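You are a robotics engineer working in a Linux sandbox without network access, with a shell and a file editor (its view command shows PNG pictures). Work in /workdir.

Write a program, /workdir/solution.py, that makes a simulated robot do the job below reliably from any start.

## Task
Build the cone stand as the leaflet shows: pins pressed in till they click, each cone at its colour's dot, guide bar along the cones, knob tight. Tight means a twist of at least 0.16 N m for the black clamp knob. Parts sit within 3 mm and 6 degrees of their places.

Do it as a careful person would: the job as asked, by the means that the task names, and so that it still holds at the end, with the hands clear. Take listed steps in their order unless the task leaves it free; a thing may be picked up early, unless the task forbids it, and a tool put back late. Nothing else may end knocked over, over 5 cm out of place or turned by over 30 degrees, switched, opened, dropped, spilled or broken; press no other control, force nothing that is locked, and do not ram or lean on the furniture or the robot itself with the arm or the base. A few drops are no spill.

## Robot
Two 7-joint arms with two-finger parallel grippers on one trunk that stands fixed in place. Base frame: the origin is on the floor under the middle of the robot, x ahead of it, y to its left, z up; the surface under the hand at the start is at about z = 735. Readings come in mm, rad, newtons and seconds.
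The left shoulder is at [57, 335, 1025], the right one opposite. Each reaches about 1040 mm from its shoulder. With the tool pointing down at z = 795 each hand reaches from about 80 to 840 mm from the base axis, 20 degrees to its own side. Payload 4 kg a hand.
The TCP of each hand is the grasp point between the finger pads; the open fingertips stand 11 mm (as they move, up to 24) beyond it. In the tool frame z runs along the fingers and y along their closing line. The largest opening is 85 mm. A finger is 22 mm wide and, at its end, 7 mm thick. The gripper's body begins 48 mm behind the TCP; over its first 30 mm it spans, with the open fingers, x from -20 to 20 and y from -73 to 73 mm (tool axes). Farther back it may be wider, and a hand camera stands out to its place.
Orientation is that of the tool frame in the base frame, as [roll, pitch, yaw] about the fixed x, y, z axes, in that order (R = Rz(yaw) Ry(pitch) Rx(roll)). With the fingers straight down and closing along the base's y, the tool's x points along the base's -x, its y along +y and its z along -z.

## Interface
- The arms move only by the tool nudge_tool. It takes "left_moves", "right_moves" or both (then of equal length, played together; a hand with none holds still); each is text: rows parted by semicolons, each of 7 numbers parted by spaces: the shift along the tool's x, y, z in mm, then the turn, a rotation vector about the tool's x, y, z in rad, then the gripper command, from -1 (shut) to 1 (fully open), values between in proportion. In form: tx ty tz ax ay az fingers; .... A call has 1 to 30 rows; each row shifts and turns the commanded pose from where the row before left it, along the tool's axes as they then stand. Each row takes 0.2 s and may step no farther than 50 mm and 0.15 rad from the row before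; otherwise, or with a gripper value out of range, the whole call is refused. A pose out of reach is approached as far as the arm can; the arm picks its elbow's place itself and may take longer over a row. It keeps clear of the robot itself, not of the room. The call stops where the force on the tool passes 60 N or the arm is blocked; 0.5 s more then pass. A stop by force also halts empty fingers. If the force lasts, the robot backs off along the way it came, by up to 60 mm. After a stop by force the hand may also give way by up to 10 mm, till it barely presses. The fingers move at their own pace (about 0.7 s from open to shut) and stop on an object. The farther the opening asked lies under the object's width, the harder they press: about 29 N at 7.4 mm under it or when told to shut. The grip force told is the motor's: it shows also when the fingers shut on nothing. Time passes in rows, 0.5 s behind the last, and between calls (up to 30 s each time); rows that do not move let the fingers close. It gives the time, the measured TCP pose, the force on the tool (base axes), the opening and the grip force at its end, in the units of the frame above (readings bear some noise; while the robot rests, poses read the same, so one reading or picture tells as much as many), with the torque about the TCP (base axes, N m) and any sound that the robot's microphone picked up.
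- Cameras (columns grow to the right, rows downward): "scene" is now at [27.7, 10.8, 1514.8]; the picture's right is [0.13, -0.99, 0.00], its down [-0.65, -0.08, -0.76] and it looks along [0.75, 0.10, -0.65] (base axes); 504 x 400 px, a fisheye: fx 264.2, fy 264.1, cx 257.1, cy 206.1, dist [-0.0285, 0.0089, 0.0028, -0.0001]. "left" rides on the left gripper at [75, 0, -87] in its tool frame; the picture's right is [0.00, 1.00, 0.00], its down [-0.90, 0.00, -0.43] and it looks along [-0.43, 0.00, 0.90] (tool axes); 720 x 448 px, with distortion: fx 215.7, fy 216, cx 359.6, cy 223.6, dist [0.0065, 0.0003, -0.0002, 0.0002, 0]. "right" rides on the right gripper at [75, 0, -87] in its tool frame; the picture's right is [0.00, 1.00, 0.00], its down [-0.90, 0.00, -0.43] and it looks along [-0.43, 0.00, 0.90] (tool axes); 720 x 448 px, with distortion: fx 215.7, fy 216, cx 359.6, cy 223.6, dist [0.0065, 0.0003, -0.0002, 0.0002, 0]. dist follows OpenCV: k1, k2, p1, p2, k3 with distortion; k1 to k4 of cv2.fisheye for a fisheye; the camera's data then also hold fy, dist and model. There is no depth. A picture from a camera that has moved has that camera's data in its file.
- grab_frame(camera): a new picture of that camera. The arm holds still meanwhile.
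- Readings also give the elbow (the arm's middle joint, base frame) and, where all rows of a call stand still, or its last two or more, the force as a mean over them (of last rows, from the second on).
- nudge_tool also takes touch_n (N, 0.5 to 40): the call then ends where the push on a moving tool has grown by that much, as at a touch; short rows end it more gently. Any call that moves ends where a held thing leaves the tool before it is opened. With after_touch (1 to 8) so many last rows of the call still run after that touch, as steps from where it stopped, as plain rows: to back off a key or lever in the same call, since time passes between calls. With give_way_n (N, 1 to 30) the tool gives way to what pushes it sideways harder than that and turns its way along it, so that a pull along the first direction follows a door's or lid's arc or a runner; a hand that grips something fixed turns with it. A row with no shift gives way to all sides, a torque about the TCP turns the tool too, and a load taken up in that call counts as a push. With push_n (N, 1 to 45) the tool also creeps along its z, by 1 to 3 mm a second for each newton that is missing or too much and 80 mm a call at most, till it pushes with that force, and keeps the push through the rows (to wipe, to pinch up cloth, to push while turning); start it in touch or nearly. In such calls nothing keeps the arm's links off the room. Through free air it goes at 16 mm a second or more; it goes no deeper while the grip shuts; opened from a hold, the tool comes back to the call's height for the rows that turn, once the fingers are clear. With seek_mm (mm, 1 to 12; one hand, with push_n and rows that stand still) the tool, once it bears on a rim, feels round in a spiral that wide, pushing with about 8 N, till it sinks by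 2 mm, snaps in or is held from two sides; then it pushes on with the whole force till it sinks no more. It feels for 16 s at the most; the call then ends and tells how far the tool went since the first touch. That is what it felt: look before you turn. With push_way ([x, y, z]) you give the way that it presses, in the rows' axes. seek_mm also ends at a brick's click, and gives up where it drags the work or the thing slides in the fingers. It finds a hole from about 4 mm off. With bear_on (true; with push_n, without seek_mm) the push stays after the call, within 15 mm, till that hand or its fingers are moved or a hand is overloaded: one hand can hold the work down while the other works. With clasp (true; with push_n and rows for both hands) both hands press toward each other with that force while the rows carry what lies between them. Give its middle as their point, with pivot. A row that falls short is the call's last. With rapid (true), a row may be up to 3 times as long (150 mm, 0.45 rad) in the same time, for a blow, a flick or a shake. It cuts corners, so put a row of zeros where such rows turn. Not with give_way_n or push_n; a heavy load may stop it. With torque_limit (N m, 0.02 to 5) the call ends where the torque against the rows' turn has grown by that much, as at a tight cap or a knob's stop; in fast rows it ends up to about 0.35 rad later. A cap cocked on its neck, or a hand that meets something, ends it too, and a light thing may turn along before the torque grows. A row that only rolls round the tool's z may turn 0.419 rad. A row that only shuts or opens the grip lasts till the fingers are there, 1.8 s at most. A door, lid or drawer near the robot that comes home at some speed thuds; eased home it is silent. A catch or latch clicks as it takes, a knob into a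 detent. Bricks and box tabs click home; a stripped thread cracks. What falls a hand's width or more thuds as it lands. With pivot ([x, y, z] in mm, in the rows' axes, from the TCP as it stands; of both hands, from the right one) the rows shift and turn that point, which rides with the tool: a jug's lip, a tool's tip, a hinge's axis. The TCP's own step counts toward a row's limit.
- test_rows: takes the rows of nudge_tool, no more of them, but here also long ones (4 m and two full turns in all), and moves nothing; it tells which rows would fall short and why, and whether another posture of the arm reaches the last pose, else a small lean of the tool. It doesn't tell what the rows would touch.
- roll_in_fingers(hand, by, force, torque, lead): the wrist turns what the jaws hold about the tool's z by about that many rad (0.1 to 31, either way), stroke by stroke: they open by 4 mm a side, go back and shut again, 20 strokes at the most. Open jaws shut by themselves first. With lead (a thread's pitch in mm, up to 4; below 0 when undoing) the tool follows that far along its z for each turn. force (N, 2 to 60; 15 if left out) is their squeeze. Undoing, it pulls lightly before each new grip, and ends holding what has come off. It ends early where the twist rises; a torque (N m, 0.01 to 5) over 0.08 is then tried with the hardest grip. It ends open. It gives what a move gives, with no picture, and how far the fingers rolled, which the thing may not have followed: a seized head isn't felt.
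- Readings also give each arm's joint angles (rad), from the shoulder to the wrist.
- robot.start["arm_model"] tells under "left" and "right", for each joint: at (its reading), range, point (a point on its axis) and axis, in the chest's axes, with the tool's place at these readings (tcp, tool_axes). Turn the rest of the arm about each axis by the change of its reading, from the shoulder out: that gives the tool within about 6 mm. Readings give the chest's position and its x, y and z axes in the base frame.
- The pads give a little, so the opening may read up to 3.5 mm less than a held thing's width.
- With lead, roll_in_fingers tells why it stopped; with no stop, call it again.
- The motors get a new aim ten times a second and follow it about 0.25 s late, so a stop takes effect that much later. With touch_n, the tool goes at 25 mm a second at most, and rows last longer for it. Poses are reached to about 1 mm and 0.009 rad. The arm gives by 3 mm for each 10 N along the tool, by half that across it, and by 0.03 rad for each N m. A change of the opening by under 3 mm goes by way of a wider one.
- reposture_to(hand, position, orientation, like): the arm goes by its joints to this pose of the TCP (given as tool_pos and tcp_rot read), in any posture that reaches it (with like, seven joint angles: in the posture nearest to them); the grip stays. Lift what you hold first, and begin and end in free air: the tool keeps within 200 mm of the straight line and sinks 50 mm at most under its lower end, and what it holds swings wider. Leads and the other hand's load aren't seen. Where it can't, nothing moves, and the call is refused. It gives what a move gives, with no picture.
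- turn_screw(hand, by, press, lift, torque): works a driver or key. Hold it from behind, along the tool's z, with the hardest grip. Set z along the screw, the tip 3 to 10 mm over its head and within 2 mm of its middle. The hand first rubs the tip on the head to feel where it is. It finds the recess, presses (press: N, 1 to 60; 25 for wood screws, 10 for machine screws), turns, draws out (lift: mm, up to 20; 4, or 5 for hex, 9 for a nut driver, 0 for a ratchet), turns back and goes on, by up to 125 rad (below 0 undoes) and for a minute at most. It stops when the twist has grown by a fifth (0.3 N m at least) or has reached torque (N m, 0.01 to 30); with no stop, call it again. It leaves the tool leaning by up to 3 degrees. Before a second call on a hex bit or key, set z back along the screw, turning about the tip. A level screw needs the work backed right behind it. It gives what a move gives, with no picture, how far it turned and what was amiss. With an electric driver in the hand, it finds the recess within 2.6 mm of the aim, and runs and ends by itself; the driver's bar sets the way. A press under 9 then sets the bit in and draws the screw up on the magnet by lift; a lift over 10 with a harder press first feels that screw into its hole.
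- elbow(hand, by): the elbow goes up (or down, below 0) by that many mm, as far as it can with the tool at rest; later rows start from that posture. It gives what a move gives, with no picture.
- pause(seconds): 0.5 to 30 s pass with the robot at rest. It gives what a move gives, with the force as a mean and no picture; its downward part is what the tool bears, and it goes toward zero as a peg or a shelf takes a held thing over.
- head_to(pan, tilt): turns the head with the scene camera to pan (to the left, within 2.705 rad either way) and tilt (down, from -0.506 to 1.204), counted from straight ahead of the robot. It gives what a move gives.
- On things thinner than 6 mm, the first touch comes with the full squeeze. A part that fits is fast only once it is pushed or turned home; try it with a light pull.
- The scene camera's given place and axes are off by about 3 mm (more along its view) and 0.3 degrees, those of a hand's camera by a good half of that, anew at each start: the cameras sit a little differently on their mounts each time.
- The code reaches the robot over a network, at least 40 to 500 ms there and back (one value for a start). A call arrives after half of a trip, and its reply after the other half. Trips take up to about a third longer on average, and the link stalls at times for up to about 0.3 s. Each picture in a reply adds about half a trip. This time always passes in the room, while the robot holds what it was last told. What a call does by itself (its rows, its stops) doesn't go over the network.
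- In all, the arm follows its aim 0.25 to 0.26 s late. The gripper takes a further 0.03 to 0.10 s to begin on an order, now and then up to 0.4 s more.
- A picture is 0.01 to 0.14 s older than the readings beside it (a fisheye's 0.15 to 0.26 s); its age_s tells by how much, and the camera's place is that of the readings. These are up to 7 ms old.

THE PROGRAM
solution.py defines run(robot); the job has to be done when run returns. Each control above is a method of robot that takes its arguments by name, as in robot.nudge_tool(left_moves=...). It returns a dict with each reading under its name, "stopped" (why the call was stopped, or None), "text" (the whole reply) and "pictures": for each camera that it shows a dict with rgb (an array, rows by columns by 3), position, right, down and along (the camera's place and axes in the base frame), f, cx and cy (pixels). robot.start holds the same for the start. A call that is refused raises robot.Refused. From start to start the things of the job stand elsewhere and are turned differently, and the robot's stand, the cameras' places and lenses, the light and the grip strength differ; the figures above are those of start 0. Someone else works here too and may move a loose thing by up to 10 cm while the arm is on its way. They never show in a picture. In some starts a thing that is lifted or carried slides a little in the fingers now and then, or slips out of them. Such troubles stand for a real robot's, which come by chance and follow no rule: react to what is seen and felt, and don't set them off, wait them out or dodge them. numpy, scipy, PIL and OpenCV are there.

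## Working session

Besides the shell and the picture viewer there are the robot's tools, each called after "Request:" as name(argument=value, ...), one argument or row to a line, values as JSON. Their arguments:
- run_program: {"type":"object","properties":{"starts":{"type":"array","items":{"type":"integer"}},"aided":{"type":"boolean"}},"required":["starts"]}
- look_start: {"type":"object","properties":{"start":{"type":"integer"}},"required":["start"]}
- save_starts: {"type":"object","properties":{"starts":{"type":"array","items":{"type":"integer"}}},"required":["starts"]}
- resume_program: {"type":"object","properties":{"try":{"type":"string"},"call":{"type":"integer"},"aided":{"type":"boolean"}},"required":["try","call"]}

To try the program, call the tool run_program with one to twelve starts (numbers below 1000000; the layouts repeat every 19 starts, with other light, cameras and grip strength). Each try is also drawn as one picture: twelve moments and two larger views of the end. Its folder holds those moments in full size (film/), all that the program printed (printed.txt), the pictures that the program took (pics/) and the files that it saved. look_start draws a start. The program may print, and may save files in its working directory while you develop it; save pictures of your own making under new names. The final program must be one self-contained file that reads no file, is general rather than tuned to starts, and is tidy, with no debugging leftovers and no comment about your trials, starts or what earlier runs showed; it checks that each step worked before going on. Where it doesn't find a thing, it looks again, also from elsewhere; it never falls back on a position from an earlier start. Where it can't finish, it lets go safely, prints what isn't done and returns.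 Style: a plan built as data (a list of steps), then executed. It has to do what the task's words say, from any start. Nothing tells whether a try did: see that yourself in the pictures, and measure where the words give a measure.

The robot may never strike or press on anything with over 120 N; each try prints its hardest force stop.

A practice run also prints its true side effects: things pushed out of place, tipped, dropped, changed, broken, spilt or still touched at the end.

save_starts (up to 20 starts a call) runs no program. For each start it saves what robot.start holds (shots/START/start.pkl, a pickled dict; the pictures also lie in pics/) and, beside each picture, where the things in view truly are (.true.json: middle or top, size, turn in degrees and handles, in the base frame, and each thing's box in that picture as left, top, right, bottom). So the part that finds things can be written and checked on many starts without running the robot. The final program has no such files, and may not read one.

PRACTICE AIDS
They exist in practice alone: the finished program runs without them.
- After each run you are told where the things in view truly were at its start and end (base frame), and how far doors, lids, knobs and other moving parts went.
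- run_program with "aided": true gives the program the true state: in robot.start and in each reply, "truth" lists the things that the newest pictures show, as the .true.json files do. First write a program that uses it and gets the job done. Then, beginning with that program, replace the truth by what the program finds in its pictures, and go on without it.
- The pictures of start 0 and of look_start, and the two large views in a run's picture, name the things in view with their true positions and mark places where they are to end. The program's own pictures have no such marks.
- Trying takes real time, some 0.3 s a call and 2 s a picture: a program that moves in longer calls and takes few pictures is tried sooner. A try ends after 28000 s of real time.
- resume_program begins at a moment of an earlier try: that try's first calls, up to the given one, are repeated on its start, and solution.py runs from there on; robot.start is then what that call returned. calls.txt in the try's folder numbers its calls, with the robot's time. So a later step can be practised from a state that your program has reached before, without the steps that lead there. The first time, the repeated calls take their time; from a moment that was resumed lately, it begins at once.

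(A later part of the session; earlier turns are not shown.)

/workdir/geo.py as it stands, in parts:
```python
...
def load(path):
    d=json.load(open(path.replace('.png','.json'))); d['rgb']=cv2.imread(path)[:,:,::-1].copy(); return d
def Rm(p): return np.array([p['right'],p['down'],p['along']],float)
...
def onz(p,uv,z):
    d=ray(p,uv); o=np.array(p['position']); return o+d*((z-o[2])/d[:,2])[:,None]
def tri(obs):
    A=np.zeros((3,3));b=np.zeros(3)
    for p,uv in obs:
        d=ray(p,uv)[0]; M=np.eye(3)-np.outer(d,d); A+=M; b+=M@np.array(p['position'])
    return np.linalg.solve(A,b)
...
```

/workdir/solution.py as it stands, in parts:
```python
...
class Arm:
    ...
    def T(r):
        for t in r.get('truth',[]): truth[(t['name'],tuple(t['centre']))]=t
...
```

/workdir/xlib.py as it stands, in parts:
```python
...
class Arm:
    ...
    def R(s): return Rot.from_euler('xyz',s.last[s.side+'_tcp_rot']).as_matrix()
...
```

Request:
run_program(
  starts=[20,22,23,24,26,27,31,35],
  aided=true,
)

```text
start 20: the program ran to its end; ended at 104 s after 68 calls; force stops 0; side effects: none; picture: runs/009_start20/film.png
truly, at the start (base frame, mm): cone stand base middle [671.0, -101.0, 751.0], turned -101.0 degrees; grey felt pad middle [723.0, 381.0, 741.0], turned 11.0 degrees; white cone insert middle [387.0, -282.0, 756.0], turned -99.0 degrees; yellow overlock cone middle [745.0, -418.0, 789.0], turned -45.0 degrees; grey felt pad middle [417.0, 231.0, 747.0], turned -168.0 degrees; white cone insert middle [634.0, -331.0, 758.0], turned -75.0 degrees; green overlock cone middle [771.0, 189.0, 787.0], turned -57.0 degrees; grey felt pad middle [725.0, -619.0, 741.0], turned 14.0 degrees; white cone insert middle [414.0, 348.0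, 752.0], turned 79.0 degrees; red overlock cone middle [725.0, -525.0, 789.0], turned -113.0 degrees; grey felt pad middle [483.0, -241.0, 747.0], turned -177.0 degrees; white cone insert middle [677.0, 280.0, 758.0], turned 124.0 degrees; blue overlock cone middle [624.0, 163.0, 789.0], turned -116.0 degrees; black lower mast middle [465.0, -402.0, 804.0], turned -90.0 degrees; silver upper mast middle [465.0, -348.0, 806.0], turned -90.0 degrees; thread guide bar middle [540.0, -110.0, 747.0], turned -90.0 degrees
truly, at the end (base frame, mm): cone stand base middle [671.0, -101.0, 751.0], turned -101.0 degrees; grey felt pad middle [723.0, 381.0, 741.0], turned 11.0 degrees; white cone insert middle [387.0, -282.0, 756.0], turned -99.0 degrees; yellow overlock cone middle [745.0, -418.0, 789.0], turned -45.0 degrees; grey felt pad middle [417.0, 231.0, 747.0], turned -168.0 degrees; white cone insert middle [634.0, -331.0, 758.0], turned -75.0 degrees; green overlock cone middle [771.0, 189.0, 787.0], turned -57.0 degrees; grey felt pad middle [725.0, -619.0, 741.0], turned 14.0 degrees; white cone insert middle [414.0, 348.0, 752.0], turned 79.0 degrees; red overlock cone middle [725.0, -525.0, 789.0], turned -113.0 degrees; grey felt pad middle [483.0, -241.0, 747.0], turned -177.0 degrees; white cone insert middle [677.0, 280.0, 758.0], turned 124.0 degrees; blue overlock cone middle [624.0, 163.0, 789.0], turned -116.0 degrees; black lower mast middle [465.0, -402.0, 804.0], turned -90.0 degrees; silver upper mast middle [465.0, -348.0, 806.0], turned -90.0 degrees; thread guide bar middle [540.0, -110.0, 747.0], turned -90.0 degrees
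127

start 22: the program ran to its end; ended at 97 s after 68 calls; force stops 0; side effects: none; picture: runs/009_start22/film.png
truly, at the start (base frame, mm): cone stand base middle [547.0, -23.0, 751.0], turned 94.0 degrees; grey felt pad middle [535.0, 204.0, 747.0], turned -66.0 degrees; white cone insert middle [440.0, -225.0, 758.0], turned 94.0 degrees; yellow overlock cone middle [609.0, -302.0, 789.0], turned -114.0 degrees; grey felt pad middle [325.0, 299.0, 747.0], turned 163.0 degrees; white cone insert middle [302.0, 5.0, 758.0], turned 158.0 degrees; green overlock cone middle [655.0, 476.0, 783.0], turned -75.0 degrees; grey felt pad middle [466.0, -326.0, 747.0], turned -165.0 degrees; white cone insert middle [460.0, 365.0, 758.0], turned -21.0 degrees; red overlock cone middle [598.0, -448.0, 789.0], turned -32.0 degrees; grey felt pad middle [514.0, -536.0, 741.0], turned 178.0 degrees; white cone insert middle [446.0, 296.0, 758.0], turned 92.0 degrees; blue overlock cone middle [675.0, 269.0, 786.0], turned 49.0 degrees; black lower mast middle [365.0, -302.0, 804.0], turned -90.0 degrees; silver upper mast middle [365.0, -248.0, 806.0], turned -90.0 degrees; thread guide bar middle [440.0, -10.0, 747.0], turned -90.0 degrees
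truly, at the end (base frame, mm): cone stand base middle [547.0, -23.0, 751.0], turned 94.0 degrees; grey felt pad middle [535.0, 204.0, 747.0], turned -66.0 degrees; white cone insert middle [440.0, -225.0, 758.0], turned 94.0 degrees; yellow overlock cone middle [609.0, -302.0, 789.0], turned -114.0 degrees; grey felt pad middle [325.0, 299.0, 747.0], turned 163.0 degrees; white cone insert middle [302.0, 5.0, 758.0], turned 158.0 degrees; green overlock cone middle [655.0, 476.0, 783.0], turned -75.0 degrees; grey felt pad middle [466.0, -326.0, 747.0], turned -165.0 degrees; white cone insert middle [460.0, 365.0, 758.0], turned -21.0 degrees; red overlock cone middle [598.0, -448.0, 789.0], turned -32.0 degrees; grey felt pad middle [514.0, -536.0, 741.0], turned 178.0 degrees; white cone insert middle [446.0, 296.0, 758.0], turned 92.0 degrees; blue overlock cone middle [675.0, 269.0, 786.0], turned 49.0 degrees; black lower mast middle [365.0, -302.0, 804.0], turned -90.0 degrees; silver upper mast middle [365.0, -248.0, 806.0], turned -90.0 degrees; thread guide bar middle [440.0, -10.0, 747.0], turned -90.0 degrees
135

start 23: the program ran to its end; ended at 86 s after 68 calls; force stops 0; side effects: none; picture: runs/009_start23/film.png
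truly, at the start (base frame, mm): cone stand base middle [640.0, -110.0, 751.0], turned -90.0 degrees; grey felt pad middle [471.0, 173.0, 747.0], turned -148.0 degrees; white cone insert middle [403.0, -288.0, 758.0], turned 85.0 degrees; yellow overlock cone middle [591.0, -358.0, 789.0], turned 175.0 degrees; grey felt pad middle [570.0, 401.0, 741.0], turned 71.0 degrees; white cone insert middle [565.0, -426.0, 758.0], turned 58.0 degrees; green overlock cone middle [663.0, 403.0, 760.0], turned 170.0 degrees; grey felt pad middle [489.0, -498.0, 747.0], turned -89.0 degrees; white cone insert middle [750.0, 138.0, 758.0], turned 18.0 degrees; red overlock cone middle [701.0, -546.0, 789.0], turned 48.0 degrees; grey felt pad middle [758.0, -347.0, 746.0], turned 37.0 degrees; white cone insert middle [434.0, 402.0, 752.0], turned 70.0 degrees; blue overlock cone middle [664.0, 125.0, 789.0], turned -105.0 degrees; black lower mast middle [465.0, -402.0, 804.0], turned -90.0 degrees; silver upper mast middle [465.0, -348.0, 806.0], turned -90.0 degrees; thread guide bar middle [540.0, -110.0, 747.0], turned -90.0 degrees
truly, at the end (base frame, mm): cone stand base middle [640.0, -110.0, 751.0], turned -90.0 degrees; grey felt pad middle [471.0, 173.0, 747.0], turned -148.0 degrees; white cone insert middle [403.0, -288.0, 758.0], turned 85.0 degrees; yellow overlock cone middle [591.0, -358.0, 789.0], turned 175.0 degrees; grey felt pad middle [570.0, 401.0, 741.0], turned 71.0 degrees; white cone insert middle [565.0, -426.0, 758.0], turned 58.0 degrees; green overlock cone middle [663.0, 403.0, 760.0], turned 170.0 degrees; grey felt pad middle [489.0, -498.0, 747.0], turned -89.0 degrees; white cone insert middle [750.0, 138.0, 758.0], turned 18.0 degrees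; red overlock cone middle [701.0, -546.0, 789.0], turned 48.0 degrees; grey felt pad middle [758.0, -347.0, 746.0], turned 37.0 degrees; white cone insert middle [434.0, 402.0, 752.0], turned 70.0 degrees; blue overlock cone middle [664.0, 125.0, 789.0], turned -105.0 degrees; black lower mast middle [465.0, -402.0, 804.0], turned -90.0 degrees; silver upper mast middle [465.0, -348.0, 806.0], turned -90.0 degrees; thread guide bar middle [540.0, -110.0, 747.0], turned -90.0 degrees
111

start 24: the program ran to its end; ended at 76 s after 68 calls; force stops 0; side effects: none; picture: runs/009_start24/film.png
truly, at the start (base frame, mm): cone stand base middle [482.0, 73.0, 751.0], turned 90.0 degrees; grey felt pad middle [353.0, 397.0, 747.0], turned -13.0 degrees; white cone insert middle [229.0, -48.0, 758.0], turned -4.0 degrees; yellow overlock cone middle [482.0, -155.0, 789.0], turned -173.0 degrees; grey felt pad middle [528.0, 409.0, 747.0], turned -29.0 degrees; white cone insert middle [238.0, -103.0, 758.0], turned 116.0 degrees; green overlock cone middle [434.0, 478.0, 789.0], turned -166.0 degrees; grey felt pad middle [409.0, -310.0, 747.0], turned -8.0 degrees; white cone insert middle [389.0, 323.0, 758.0], turned 151.0 degrees; red overlock cone middle [511.0, -352.0, 789.0], turned -95.0 degrees; grey felt pad middle [370.0, -235.0, 747.0], turned -90.0 degrees; white cone insert middle [202.0, 450.0, 758.0], turned 81.0 degrees; blue overlock cone middle [529.0, 298.0, 789.0], turned -14.0 degrees; black lower mast middle [265.0, -252.0, 804.0], turned -90.0 degrees; silver upper mast middle [265.0, -198.0, 806.0], turned -90.0 degrees; thread guide bar middle [340.0, 40.0, 747.0], turned -90.0 degrees
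truly, at the end (base frame, mm): cone stand base middle [482.0, 73.0, 751.0], turned 90.0 degrees; white cone insert middle [229.0, -48.0, 758.0], turned -4.0 degrees; yellow overlock cone middle [482.0, -155.0, 789.0], turned -173.0 degrees; grey felt pad middle [528.0, 409.0, 747.0], turned -29.0 degrees; white cone insert middle [238.0, -103.0, 758.0], turned 116.0 degrees; green overlock cone middle [434.0, 478.0, 789.0], turned -166.0 degrees; grey felt pad middle [409.0, -310.0, 747.0], turned -8.0 degrees; red overlock cone middle [511.0, -352.0, 789.0], turned -95.0 degrees; grey felt pad middle [370.0, -235.0, 747.0], turned -90.0 degrees; blue overlock cone middle [529.0, 298.0, 789.0], turned -14.0 degrees; black lower mast middle [265.0, -252.0, 804.0], turned -90.0 degrees; silver upper mast middle [265.0, -198.0, 806.0], turned -90.0 degrees; thread guide bar middle [340.0, 40.0, 747.0], turned -90.0 degrees; black clamp knob middle [288.0, -410.0, 747.0], turned -115.0 degrees; mast holder middle [265.0, -225.0, 752.0], turned -90.0 degrees; cone stand project board middle [375.0, 40.0, 738.0], turned -90.0 degrees
106

start 26: the program ran to its end; ended at 91 s after 68 calls; force stops 0; side effects: none; picture: runs/009_start26/film.png
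truly, at the start (base frame, mm): cone stand base middle [540.0, 40.0, 751.0], turned -90.0 degrees; grey felt pad middle [517.0, 315.0, 747.0], turned -88.0 degrees; white cone insert middle [287.0, 23.0, 756.0], turned 77.0 degrees; yellow overlock cone middle [575.0, -282.0, 789.0], turned -75.0 degrees; grey felt pad middle [368.0, 332.0, 747.0], turned 51.0 degrees; white cone insert middle [287.0, -270.0, 756.0], turned 97.0 degrees; green overlock cone middle [511.0, 473.0, 789.0], turned -26.0 degrees; grey felt pad middle [675.0, -211.0, 744.0], turned 91.0 degrees; white cone insert middle [641.0, 89.0, 758.0], turned 89.0 degrees; red overlock cone middle [600.0, -474.0, 759.0], turned -3.0 degrees; grey felt pad middle [344.0, -88.0, 747.0], turned 30.0 degrees; white cone insert middle [521.0, 388.0, 758.0], turned -114.0 degrees; blue overlock cone middle [653.0, 348.0, 789.0], turned -147.0 degrees; black lower mast middle [365.0, -252.0, 804.0], turned -90.0 degrees; silver upper mast middle [365.0, -198.0, 806.0], turned -90.0 degrees; thread guide bar middle [440.0, 40.0, 747.0], turned -90.0 degrees
truly, at the end (base frame, mm): cone stand base middle [540.0, 40.0, 751.0], turned -90.0 degrees; white cone insert middle [287.0, 23.0, 756.0], turned 77.0 degrees; yellow overlock cone middle [575.0, -282.0, 789.0], turned -75.0 degrees; grey felt pad middle [368.0, 332.0, 747.0], turned 51.0 degrees; white cone insert middle [287.0, -270.0, 756.0], turned 97.0 degrees; green overlock cone middle [511.0, 473.0, 789.0], turned -26.0 degrees; grey felt pad middle [675.0, -211.0, 744.0], turned 91.0 degrees; white cone insert middle [641.0, 89.0, 758.0], turned 89.0 degrees; red overlock cone middle [600.0, -474.0, 759.0], turned -3.0 degrees; grey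 felt pad middle [344.0, -88.0, 747.0], turned 30.0 degrees; black lower mast middle [365.0, -252.0, 804.0], turned -90.0 degrees; silver upper mast middle [365.0, -198.0, 806.0], turned -90.0 degrees; thread guide bar middle [440.0, 40.0, 747.0], turned -90.0 degrees; cone pin middle [360.0, 204.0, 786.0], turned -90.0 degrees; cone pin middle [360.0, 158.0, 786.0], turned -90.0 degrees; cone pin middle [360.0, 112.0, 786.0], turned -90.0 degrees
128

start 27: the program ran to its end; ended at 81 s after 68 calls; force stops 0; side effects: none; picture: runs/009_start27/film.png
truly, at the start (base frame, mm): cone stand base middle [540.0, 40.0, 751.0], turned -90.0 degrees; grey felt pad middle [570.0, 502.0, 744.0], turned -15.0 degrees; white cone insert middle [646.0, -90.0, 758.0], turned 51.0 degrees; yellow overlock cone middle [571.0, -196.0, 789.0], turned -61.0 degrees; grey felt pad middle [656.0, 400.0, 747.0], turned -6.0 degrees; white cone insert middle [302.0, -204.0, 758.0], turned 77.0 degrees; green overlock cone middle [494.0, 369.0, 789.0], turned 102.0 degrees; grey felt pad middle [411.0, -402.0, 747.0], turned -173.0 degrees; white cone insert middle [288.0, 377.0, 757.0], turned -136.0 degrees; red overlock cone middle [536.0, -315.0, 789.0], turned 77.0 degrees; grey felt pad middle [669.0, -418.0, 744.0], turned -75.0 degrees; white cone insert middle [544.0, 265.0, 758.0], turned -171.0 degrees; blue overlock cone middle [728.0, 318.0, 759.0], turned -90.0 degrees; black lower mast middle [365.0, -252.0, 804.0], turned -90.0 degrees; silver upper mast middle [365.0, -198.0, 806.0], turned -90.0 degrees; thread guide bar middle [431.0, -38.0, 747.0], turned 92.0 degrees
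truly, at the end (base frame, mm): cone stand base middle [540.0, 40.0, 751.0], turned -90.0 degrees; grey felt pad middle [570.0, 502.0, 744.0], turned -15.0 degrees; white cone insert middle [646.0, -90.0, 758.0], turned 51.0 degrees; yellow overlock cone middle [571.0, -196.0, 789.0], turned -61.0 degrees; grey felt pad middle [656.0, 400.0, 747.0], turned -6.0 degrees; white cone insert middle [302.0, -204.0, 758.0], turned 77.0 degrees; grey felt pad middle [411.0, -402.0, 747.0], turned -173.0 degrees; red overlock cone middle [536.0, -315.0, 789.0], turned 77.0 degrees; grey felt pad middle [669.0, -418.0, 744.0], turned -75.0 degrees; white cone insert middle [544.0, 265.0, 758.0], turned -171.0 degrees; black lower mast middle [365.0, -252.0, 804.0], turned -90.0 degrees; silver upper mast middle [365.0, -198.0, 806.0], turned -90.0 degrees; thread guide bar middle [431.0, -38.0, 747.0], turned 92.0 degrees; cone pin middle [360.0, 204.0, 786.0], turned -90.0 degrees; cone pin middle [360.0, 158.0, 786.0], turned -90.0 degrees; cone pin middle [360.0, 112.0, 786.0], turned -90.0 degrees
109

start 31: the program ran to its end; ended at 75 s after 68 calls; force stops 0; side effects: none; picture: runs/009_start31/film.png
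truly, at the start (base frame, mm): cone stand base middle [590.0, -60.0, 751.0], turned -90.0 degrees; grey felt pad middle [403.0, 268.0, 747.0], turned -19.0 degrees; white cone insert middle [677.0, -89.0, 758.0], turned 158.0 degrees; yellow overlock cone middle [726.0, -389.0, 786.0], turned -125.0 degrees; grey felt pad middle [684.0, 154.0, 747.0], turned -9.0 degrees; white cone insert middle [389.0, -203.0, 758.0], turned 107.0 degrees; green overlock cone middle [642.0, 333.0, 789.0], turned -178.0 degrees; grey felt pad middle [500.0, -591.0, 741.0], turned -82.0 degrees; white cone insert middle [569.0, 391.0, 756.0], turned -147.0 degrees; red overlock cone middle [517.0, -564.0, 770.0], turned -2.0 degrees; grey felt pad middle [552.0, -336.0, 747.0], turned -126.0 degrees; white cone insert middle [371.0, 349.0, 758.0], turned 160.0 degrees; blue overlock cone middle [574.0, 212.0, 789.0], turned -102.0 degrees; black lower mast middle [415.0, -352.0, 804.0], turned -90.0 degrees; silver upper mast middle [415.0, -298.0, 806.0], turned -90.0 degrees; thread guide bar middle [490.0, -60.0, 747.0], turned -90.0 degrees
truly, at the end (base frame, mm): cone stand base middle [590.0, -60.0, 751.0], turned -90.0 degrees; grey felt pad middle [403.0, 268.0, 747.0], turned -19.0 degrees; white cone insert middle [677.0, -89.0, 758.0], turned 158.0 degrees; yellow overlock cone middle [726.0, -389.0, 786.0], turned -125.0 degrees; grey felt pad middle [684.0, 154.0, 747.0], turned -9.0 degrees; white cone insert middle [389.0, -203.0, 758.0], turned 107.0 degrees; green overlock cone middle [642.0, 333.0, 789.0], turned -178.0 degrees; grey felt pad middle [500.0, -591.0, 741.0], turned -82.0 degrees; white cone insert middle [569.0, 391.0, 756.0], turned -147.0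 degrees; red overlock cone middle [517.0, -564.0, 770.0], turned -2.0 degrees; grey felt pad middle [552.0, -336.0, 747.0], turned -126.0 degrees; white cone insert middle [371.0, 349.0, 758.0], turned 160.0 degrees; blue overlock cone middle [574.0, 212.0, 789.0], turned -102.0 degrees; black lower mast middle [415.0, -352.0, 804.0], turned -90.0 degrees; silver upper mast middle [415.0, -298.0, 806.0], turned -90.0 degrees; thread guide bar middle [490.0, -60.0, 747.0], turned -90.0 degrees
117

start 35: the program ran to its end; ended at 100 s after 68 calls; force stops 0; side effects: none; picture: runs/009_start35/film.png
truly, at the start (base frame, mm): cone stand base middle [590.0, -60.0, 751.0], turned -90.0 degrees; grey felt pad middle [404.0, 206.0, 747.0], turned 91.0 degrees; white cone insert middle [687.0, 20.0, 758.0], turned -153.0 degrees; yellow overlock cone middle [604.0, -347.0, 789.0], turned 85.0 degrees; grey felt pad middle [560.0, 362.0, 747.0], turned -123.0 degrees; white cone insert middle [692.0, -229.0, 758.0], turned -65.0 degrees; green overlock cone middle [657.0, 332.0, 789.0], turned -89.0 degrees; grey felt pad middle [382.0, -520.0, 744.0], turned -86.0 degrees; white cone insert middle [690.0, 130.0, 758.0], turned 149.0 degrees; red overlock cone middle [599.0, -573.0, 760.0], turned 159.0 degrees; grey felt pad middle [694.0, -476.0, 747.0], turned -114.0 degrees; white cone insert middle [628.0, 240.0, 758.0], turned -109.0 degrees; blue overlock cone middle [534.0, 183.0, 789.0], turned -165.0 degrees; black lower mast middle [415.0, -352.0, 804.0], turned -90.0 degrees; silver upper mast middle [415.0, -298.0, 806.0], turned -90.0 degrees; thread guide bar middle [513.0, -77.0, 747.0], turned 88.0 degrees
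truly, at the end (base frame, mm): cone stand base middle [590.0, -60.0, 751.0], turned -90.0 degrees; grey felt pad middle [404.0, 206.0, 747.0], turned 91.0 degrees; white cone insert middle [687.0, 20.0, 758.0], turned -153.0 degrees; yellow overlock cone middle [604.0, -347.0, 789.0], turned 85.0 degrees; grey felt pad middle [560.0, 362.0, 747.0], turned -123.0 degrees; white cone insert middle [692.0, -229.0, 758.0], turned -65.0 degrees; green overlock cone middle [657.0, 332.0, 789.0], turned -89.0 degrees; grey felt pad middle [382.0, -520.0, 744.0], turned -86.0 degrees; white cone insert middle [690.0, 130.0, 758.0], turned 149.0 degrees; red overlock cone middle [599.0, -573.0, 760.0], turned 159.0 degrees; grey felt pad middle [694.0, -476.0, 747.0], turned -114.0 degrees; white cone insert middle [628.0, 240.0, 758.0], turned -109.0 degrees; blue overlock cone middle [534.0, 183.0, 789.0], turned -165.0 degrees; black lower mast middle [415.0, -352.0, 804.0], turned -90.0 degrees; silver upper mast middle [415.0, -298.0, 806.0], turned -90.0 degrees; thread guide bar middle [513.0, -77.0, 747.0], turned 88.0 degrees
140
```

```bash
cd /workdir; ls runs; cat runs/0{09,1}*/log.txt | cut -c1-70 | head -30
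```

```text
002_start1
003_start0
004_start0
005_start0
006_start0
007_start0
008_start0
009_start20
009_start22
009_start23
009_start24
009_start26
009_start27
009_start31
009_start35
go 24.4 [690.9, -167.9, 940.9] [  9.9 -36.9  40.9] F [-0.9, -0.4, -0.5
go 29.7 [680.6, -148.6, 939.2] [  9.6 -37.6  39.2] F [0.5, -0.1, 0.5] 
go 34.9 [651.2, -168.0, 934.7] [ 10.2 -37.   34.7] F [0.0, -0.8, -0.9]
go 40.0 [645.5, -168.9, 962.6] [  4.5 -37.9  32.6] F [0.2, -0.4, -0.4]
go 42.5 [385.1, -330.0, 874.2] [ 18.1 -38.  -15.8] F [-0.3, -0.5, 0.2]
go 45.4 [377.6, -329.6, 913.3] [ 10.6 -37.6 -16.7] F [0.1, 0.2, -0.4] 
go 47.2 [457.0, -451.0, 908.6] [ 12.  -39.   -1.4] F [0.3, 0.3, 0.3] T
go 50.2 [453.3, -450.5, 928.2] [  8.3 -38.5  -1.8] F [-1.1, -0.2, -0.2
go 52.1 [627.0, -377.4, 921.1] [ 13.  -36.4  31.1] F [-0.2, 0.7, -0.9]
go 56.4 [397.1, -539.0, 989.3] [ -2.9 -38.  -10.7] F [0.1, -0.2, -0.3]
go 67.2 [664.1, 5.3, 984.7] [-36.9   6.3   4.7] F [0.0, -0.3, 0.9] T [
go 70.3 [662.2, 3.0, 981.2] [-18.8  74.   81.2] F [0.4, 0.7, 0.5] T [-
go 75.7 [652.8, -15.6, 977.9] [-18.2  75.4  77.9] F [-0.1, 0.3, -0.3] 
go 80.9 [624.0, 5.1, 967.3] [-17.   76.1  67.3] F [-0.1, 0.5, -0.4] T 
go 86.1 [614.0, 5.0, 997.0] [-27.  76.  67.] F [0.3, 0.4, -0.5] T [-0.
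go 89.2 [684.6, 466.0, 976.5] [-18.4  75.   86.5] F [1.1, 0.1, -0.3] T
go 92.0 [672.0, 469.1, 1014.0] [-31.   78.1  84. ] F [0.0, 1.0, -0.5] 
go 93.6 [640.8, 366.6, 963.0] [-16.2  76.6  73. ] F [-0.3, 0.7, 0.6] T
go 96.5 [629.9, 365.0, 999.2] [-27.1  75.   69.2] F [-0.1, -0.4, 0.6] 
go 99.4 [399.4, 315.5, 871.3] [  2.4  74.5 -18.7] F [0.0, -0.2, -0.2] 
go 103.9 [361.4, 373.4, 975.4] [-38.6  74.4 -24.6] F [0.2, 0.6, -0.7] 
go 3.1 [403.1, -424.1, 1022.8] [ 3.1 -1.1  2.8] F [-0.2, -0.4, -0.2] T
go 11.1 [579.4, -404.6, 1002.8] [ 2.4 -1.6  2.8] F [0.9, -0.6, 0.4] T 
go 23.4 [557.0, -56.7, 896.6] [ 0.  -3.7 -3.4] F [-0.1, -0.2, 1.2] T [
go 65.6 [580.0, 78.7, 980.5] [23.  71.7 80.5] F [0.2, -0.5, -0.4] T [0
go 70.3 [569.5, 59.2, 976.8] [22.5 72.2 76.8] F [-0.2, 0.0, -0.8] T [0
go 75.1 [540.8, 78.8, 967.1] [23.8 71.8 67.1] F [-0.4, 0.0, -0.1] T [0
go 79.9 [530.9, 79.2, 994.6] [13.9 72.2 64.6] F [-0.3, -0.3, 0.5] T [-
go 82.7 [471.0, 446.0, 929.3] [31.  71.  39.3] F [0.1, -0.5, -0.2] T [
go 85.2 [458.4, 447.9, 968.9] [18.4 72.9 38.9] F [0.4, 0.0, 0.5] T [0.cat: 'runs/01*/log.txt': No such file or directory
```

```bash
cd /workdir
cat > ds.py <<'E'
import pickle,glob,cv2,numpy as np,json
def dataset(d):
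    D=pickle.load(open(d+'/data.pkl','rb'))
    fs=[f for f in sorted(glob.glob(d+'/pics/*.png')) if '/000_' not in f]
    for f,x in zip(fs,D['data']): x['cam']['rgb']=cv2.imread(f)[:,:,::-1].copy(); x['file']=f
    return D
E
python3 - <<'E'
from geo import *; from ds import *
from scipy.spatial.transform import Rotation as Rot
np.set_printoptions(precision=2,suppress=True,linewidth=200)
seen=set()
for d in sorted(glob.glob('runs/009*')):
    D=dataset(d)
    for t in D['truth']:
        if t['name'] not in seen and any(w in t['name'] for w in ['knob','holder','board','pin','leaf','rack']): seen.add(t['name']); print(d,t)
D=dataset('runs/009_start31')
for x in D['data'][:11]:
    h=x['hand'];r=x['read'];p=x['cam']; R=Rot.from_euler('xyz',r[h+'_tcp_rot']).as_matrix()
    print(h,x['tag'],np.round(r[h+'_tool_pos']),r[h+'_joint angles'],R.T@(p['position']-r[h+'_tool_pos']),Rot.from_matrix(R.T@Rm(p).T).as_euler('xyz',degrees=True))
p=load('runs/003_start0/pics/002_right.png')
f=lambda x,y:(719-x/1.35,447-y/1.35)
print('corner',onz(p,[f(757,293),f(950,372),f(100,294)],735),'leaf',onz(p,[f(592,423)],735))
p4=load('runs/003_start0/pics/004_right.png');p10=load('runs/003_start0/pics/010_right.png');p7=load('runs/003_start0/pics/007_right.png')
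print('BR',tri([(p4,f(1549-972,513)),(p10,f(1873-972,1115-605))]),'BL',tri([(p4,f(997-972,526)),(p10,f(1335-972,1127-605))]))
print('TR',tri([(p4,f(1524-972,173)),(p10,f(1783-972,773-605))]),'TL',tri([(p4,f(1093-972,172)),(p10,f(1358-972,774-605))]))
ims=[x['cam']['rgb'][:330] for x in D['data'] if x['tag']=='survey'][:6]
cv2.imwrite('tmp/a.png',np.vstack([np.hstack(ims[i:i+2]) for i in (0,2,4)])[:,:,::-1])
E
```

```text
runs/009_start23 {'name': 'black clamp knob', 'centre': [413.0, -472.0, 750.0], 'size': [31.0, 31.0, 18.0], 'yaw': -11.0, 'tilt': 0, 'foot_top_z': [741.0, 759.0]}
runs/009_start27 {'name': 'cone pin', 'centre': [360.0, 204.0, 786.0], 'size': [12.0, 12.0, 74.0], 'yaw': -90.0, 'tilt': 0, 'foot_top_z': [749.0, 823.0]}
right survey [ 400. -460. 1019.] [-0.649, 0.185, -0.333, 1.756, 0.063, 1.211, 2.943] [ 74.5    1.34 -87.65] [-25.5   -0.01  89.93]
left survey [ 400.  339. 1021.] [-0.3, 0.124, -0.305, 1.819, 0.042, 1.204, 2.623] [ 74.77   0.67 -86.75] [-25.42   0.    89.91]
right survey [ 620. -439. 1000.] [-0.36, 0.695, -0.36, 1.045, 0.232, 1.44, 2.889] [ 74.62   0.95 -87.9 ] [-25.46   0.04  89.96]
right survey [ 480. -190. 1000.] [-0.049, 0.415, -0.539, 1.552, 0.222, 1.237, 2.62] [ 74.4    0.63 -88.  ] [-25.51   0.01  89.93]
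right survey [ 620. -160.  978.] [0.093, 0.757, -0.456, 1.021, 0.312, 1.424, 2.663] [ 74.1    1.03 -87.7 ] [-25.52   0.03  89.95]
right cal [600. -90. 900.] [0.253, 1.134, -0.449, 0.538, 0.241, 1.824, 2.648] [ 74.22   1.12 -88.17] [-25.51  -0.01  89.88]
right cal [590. -70. 900.] [0.4, 0.784, -0.106, 1.164, 0.077, 1.192, 1.066] [ 75.94   0.73 -87.82] [-25.5    0.    89.97]
right cal [560. -90. 900.] [0.834, 0.555, 0.435, 1.724, -0.117, 0.59, -0.4] [ 75.98  -0.93 -87.31] [-25.5   -0.03  89.95]
right close [ 497. -574.  910.] [-0.541, 0.579, -0.047, 1.518, 0.028, 1.049, 2.058] [ 75.78   1.08 -87.85] [-25.45  -0.03  89.97]
right close [ 396. -363.  910.] [-0.222, 0.262, -0.143, 2.051, 0.047, 0.834, 1.623] [ 75.88   0.98 -87.55] [-25.46  -0.04  89.98]
right close [ 532. -346.  890.] [-0.103, 0.552, -0.099, 1.649, 0.061, 0.948, 1.553] [ 75.98   1.08 -87.55] [-25.47  -0.03  89.97]
corner [[1190.42 -749.32  735.  ]
 [ 880.99 -738.94  735.  ]
 [1177.76  771.9   735.  ]] leaf [[ 785.57 -225.62  735.  ]]
BR [ 780.27 -222.35  741.01] BL [771.91 194.45 738.39]
TR [ 926.2  -214.9   999.16] TL [915.36 194.53 997.72]
```

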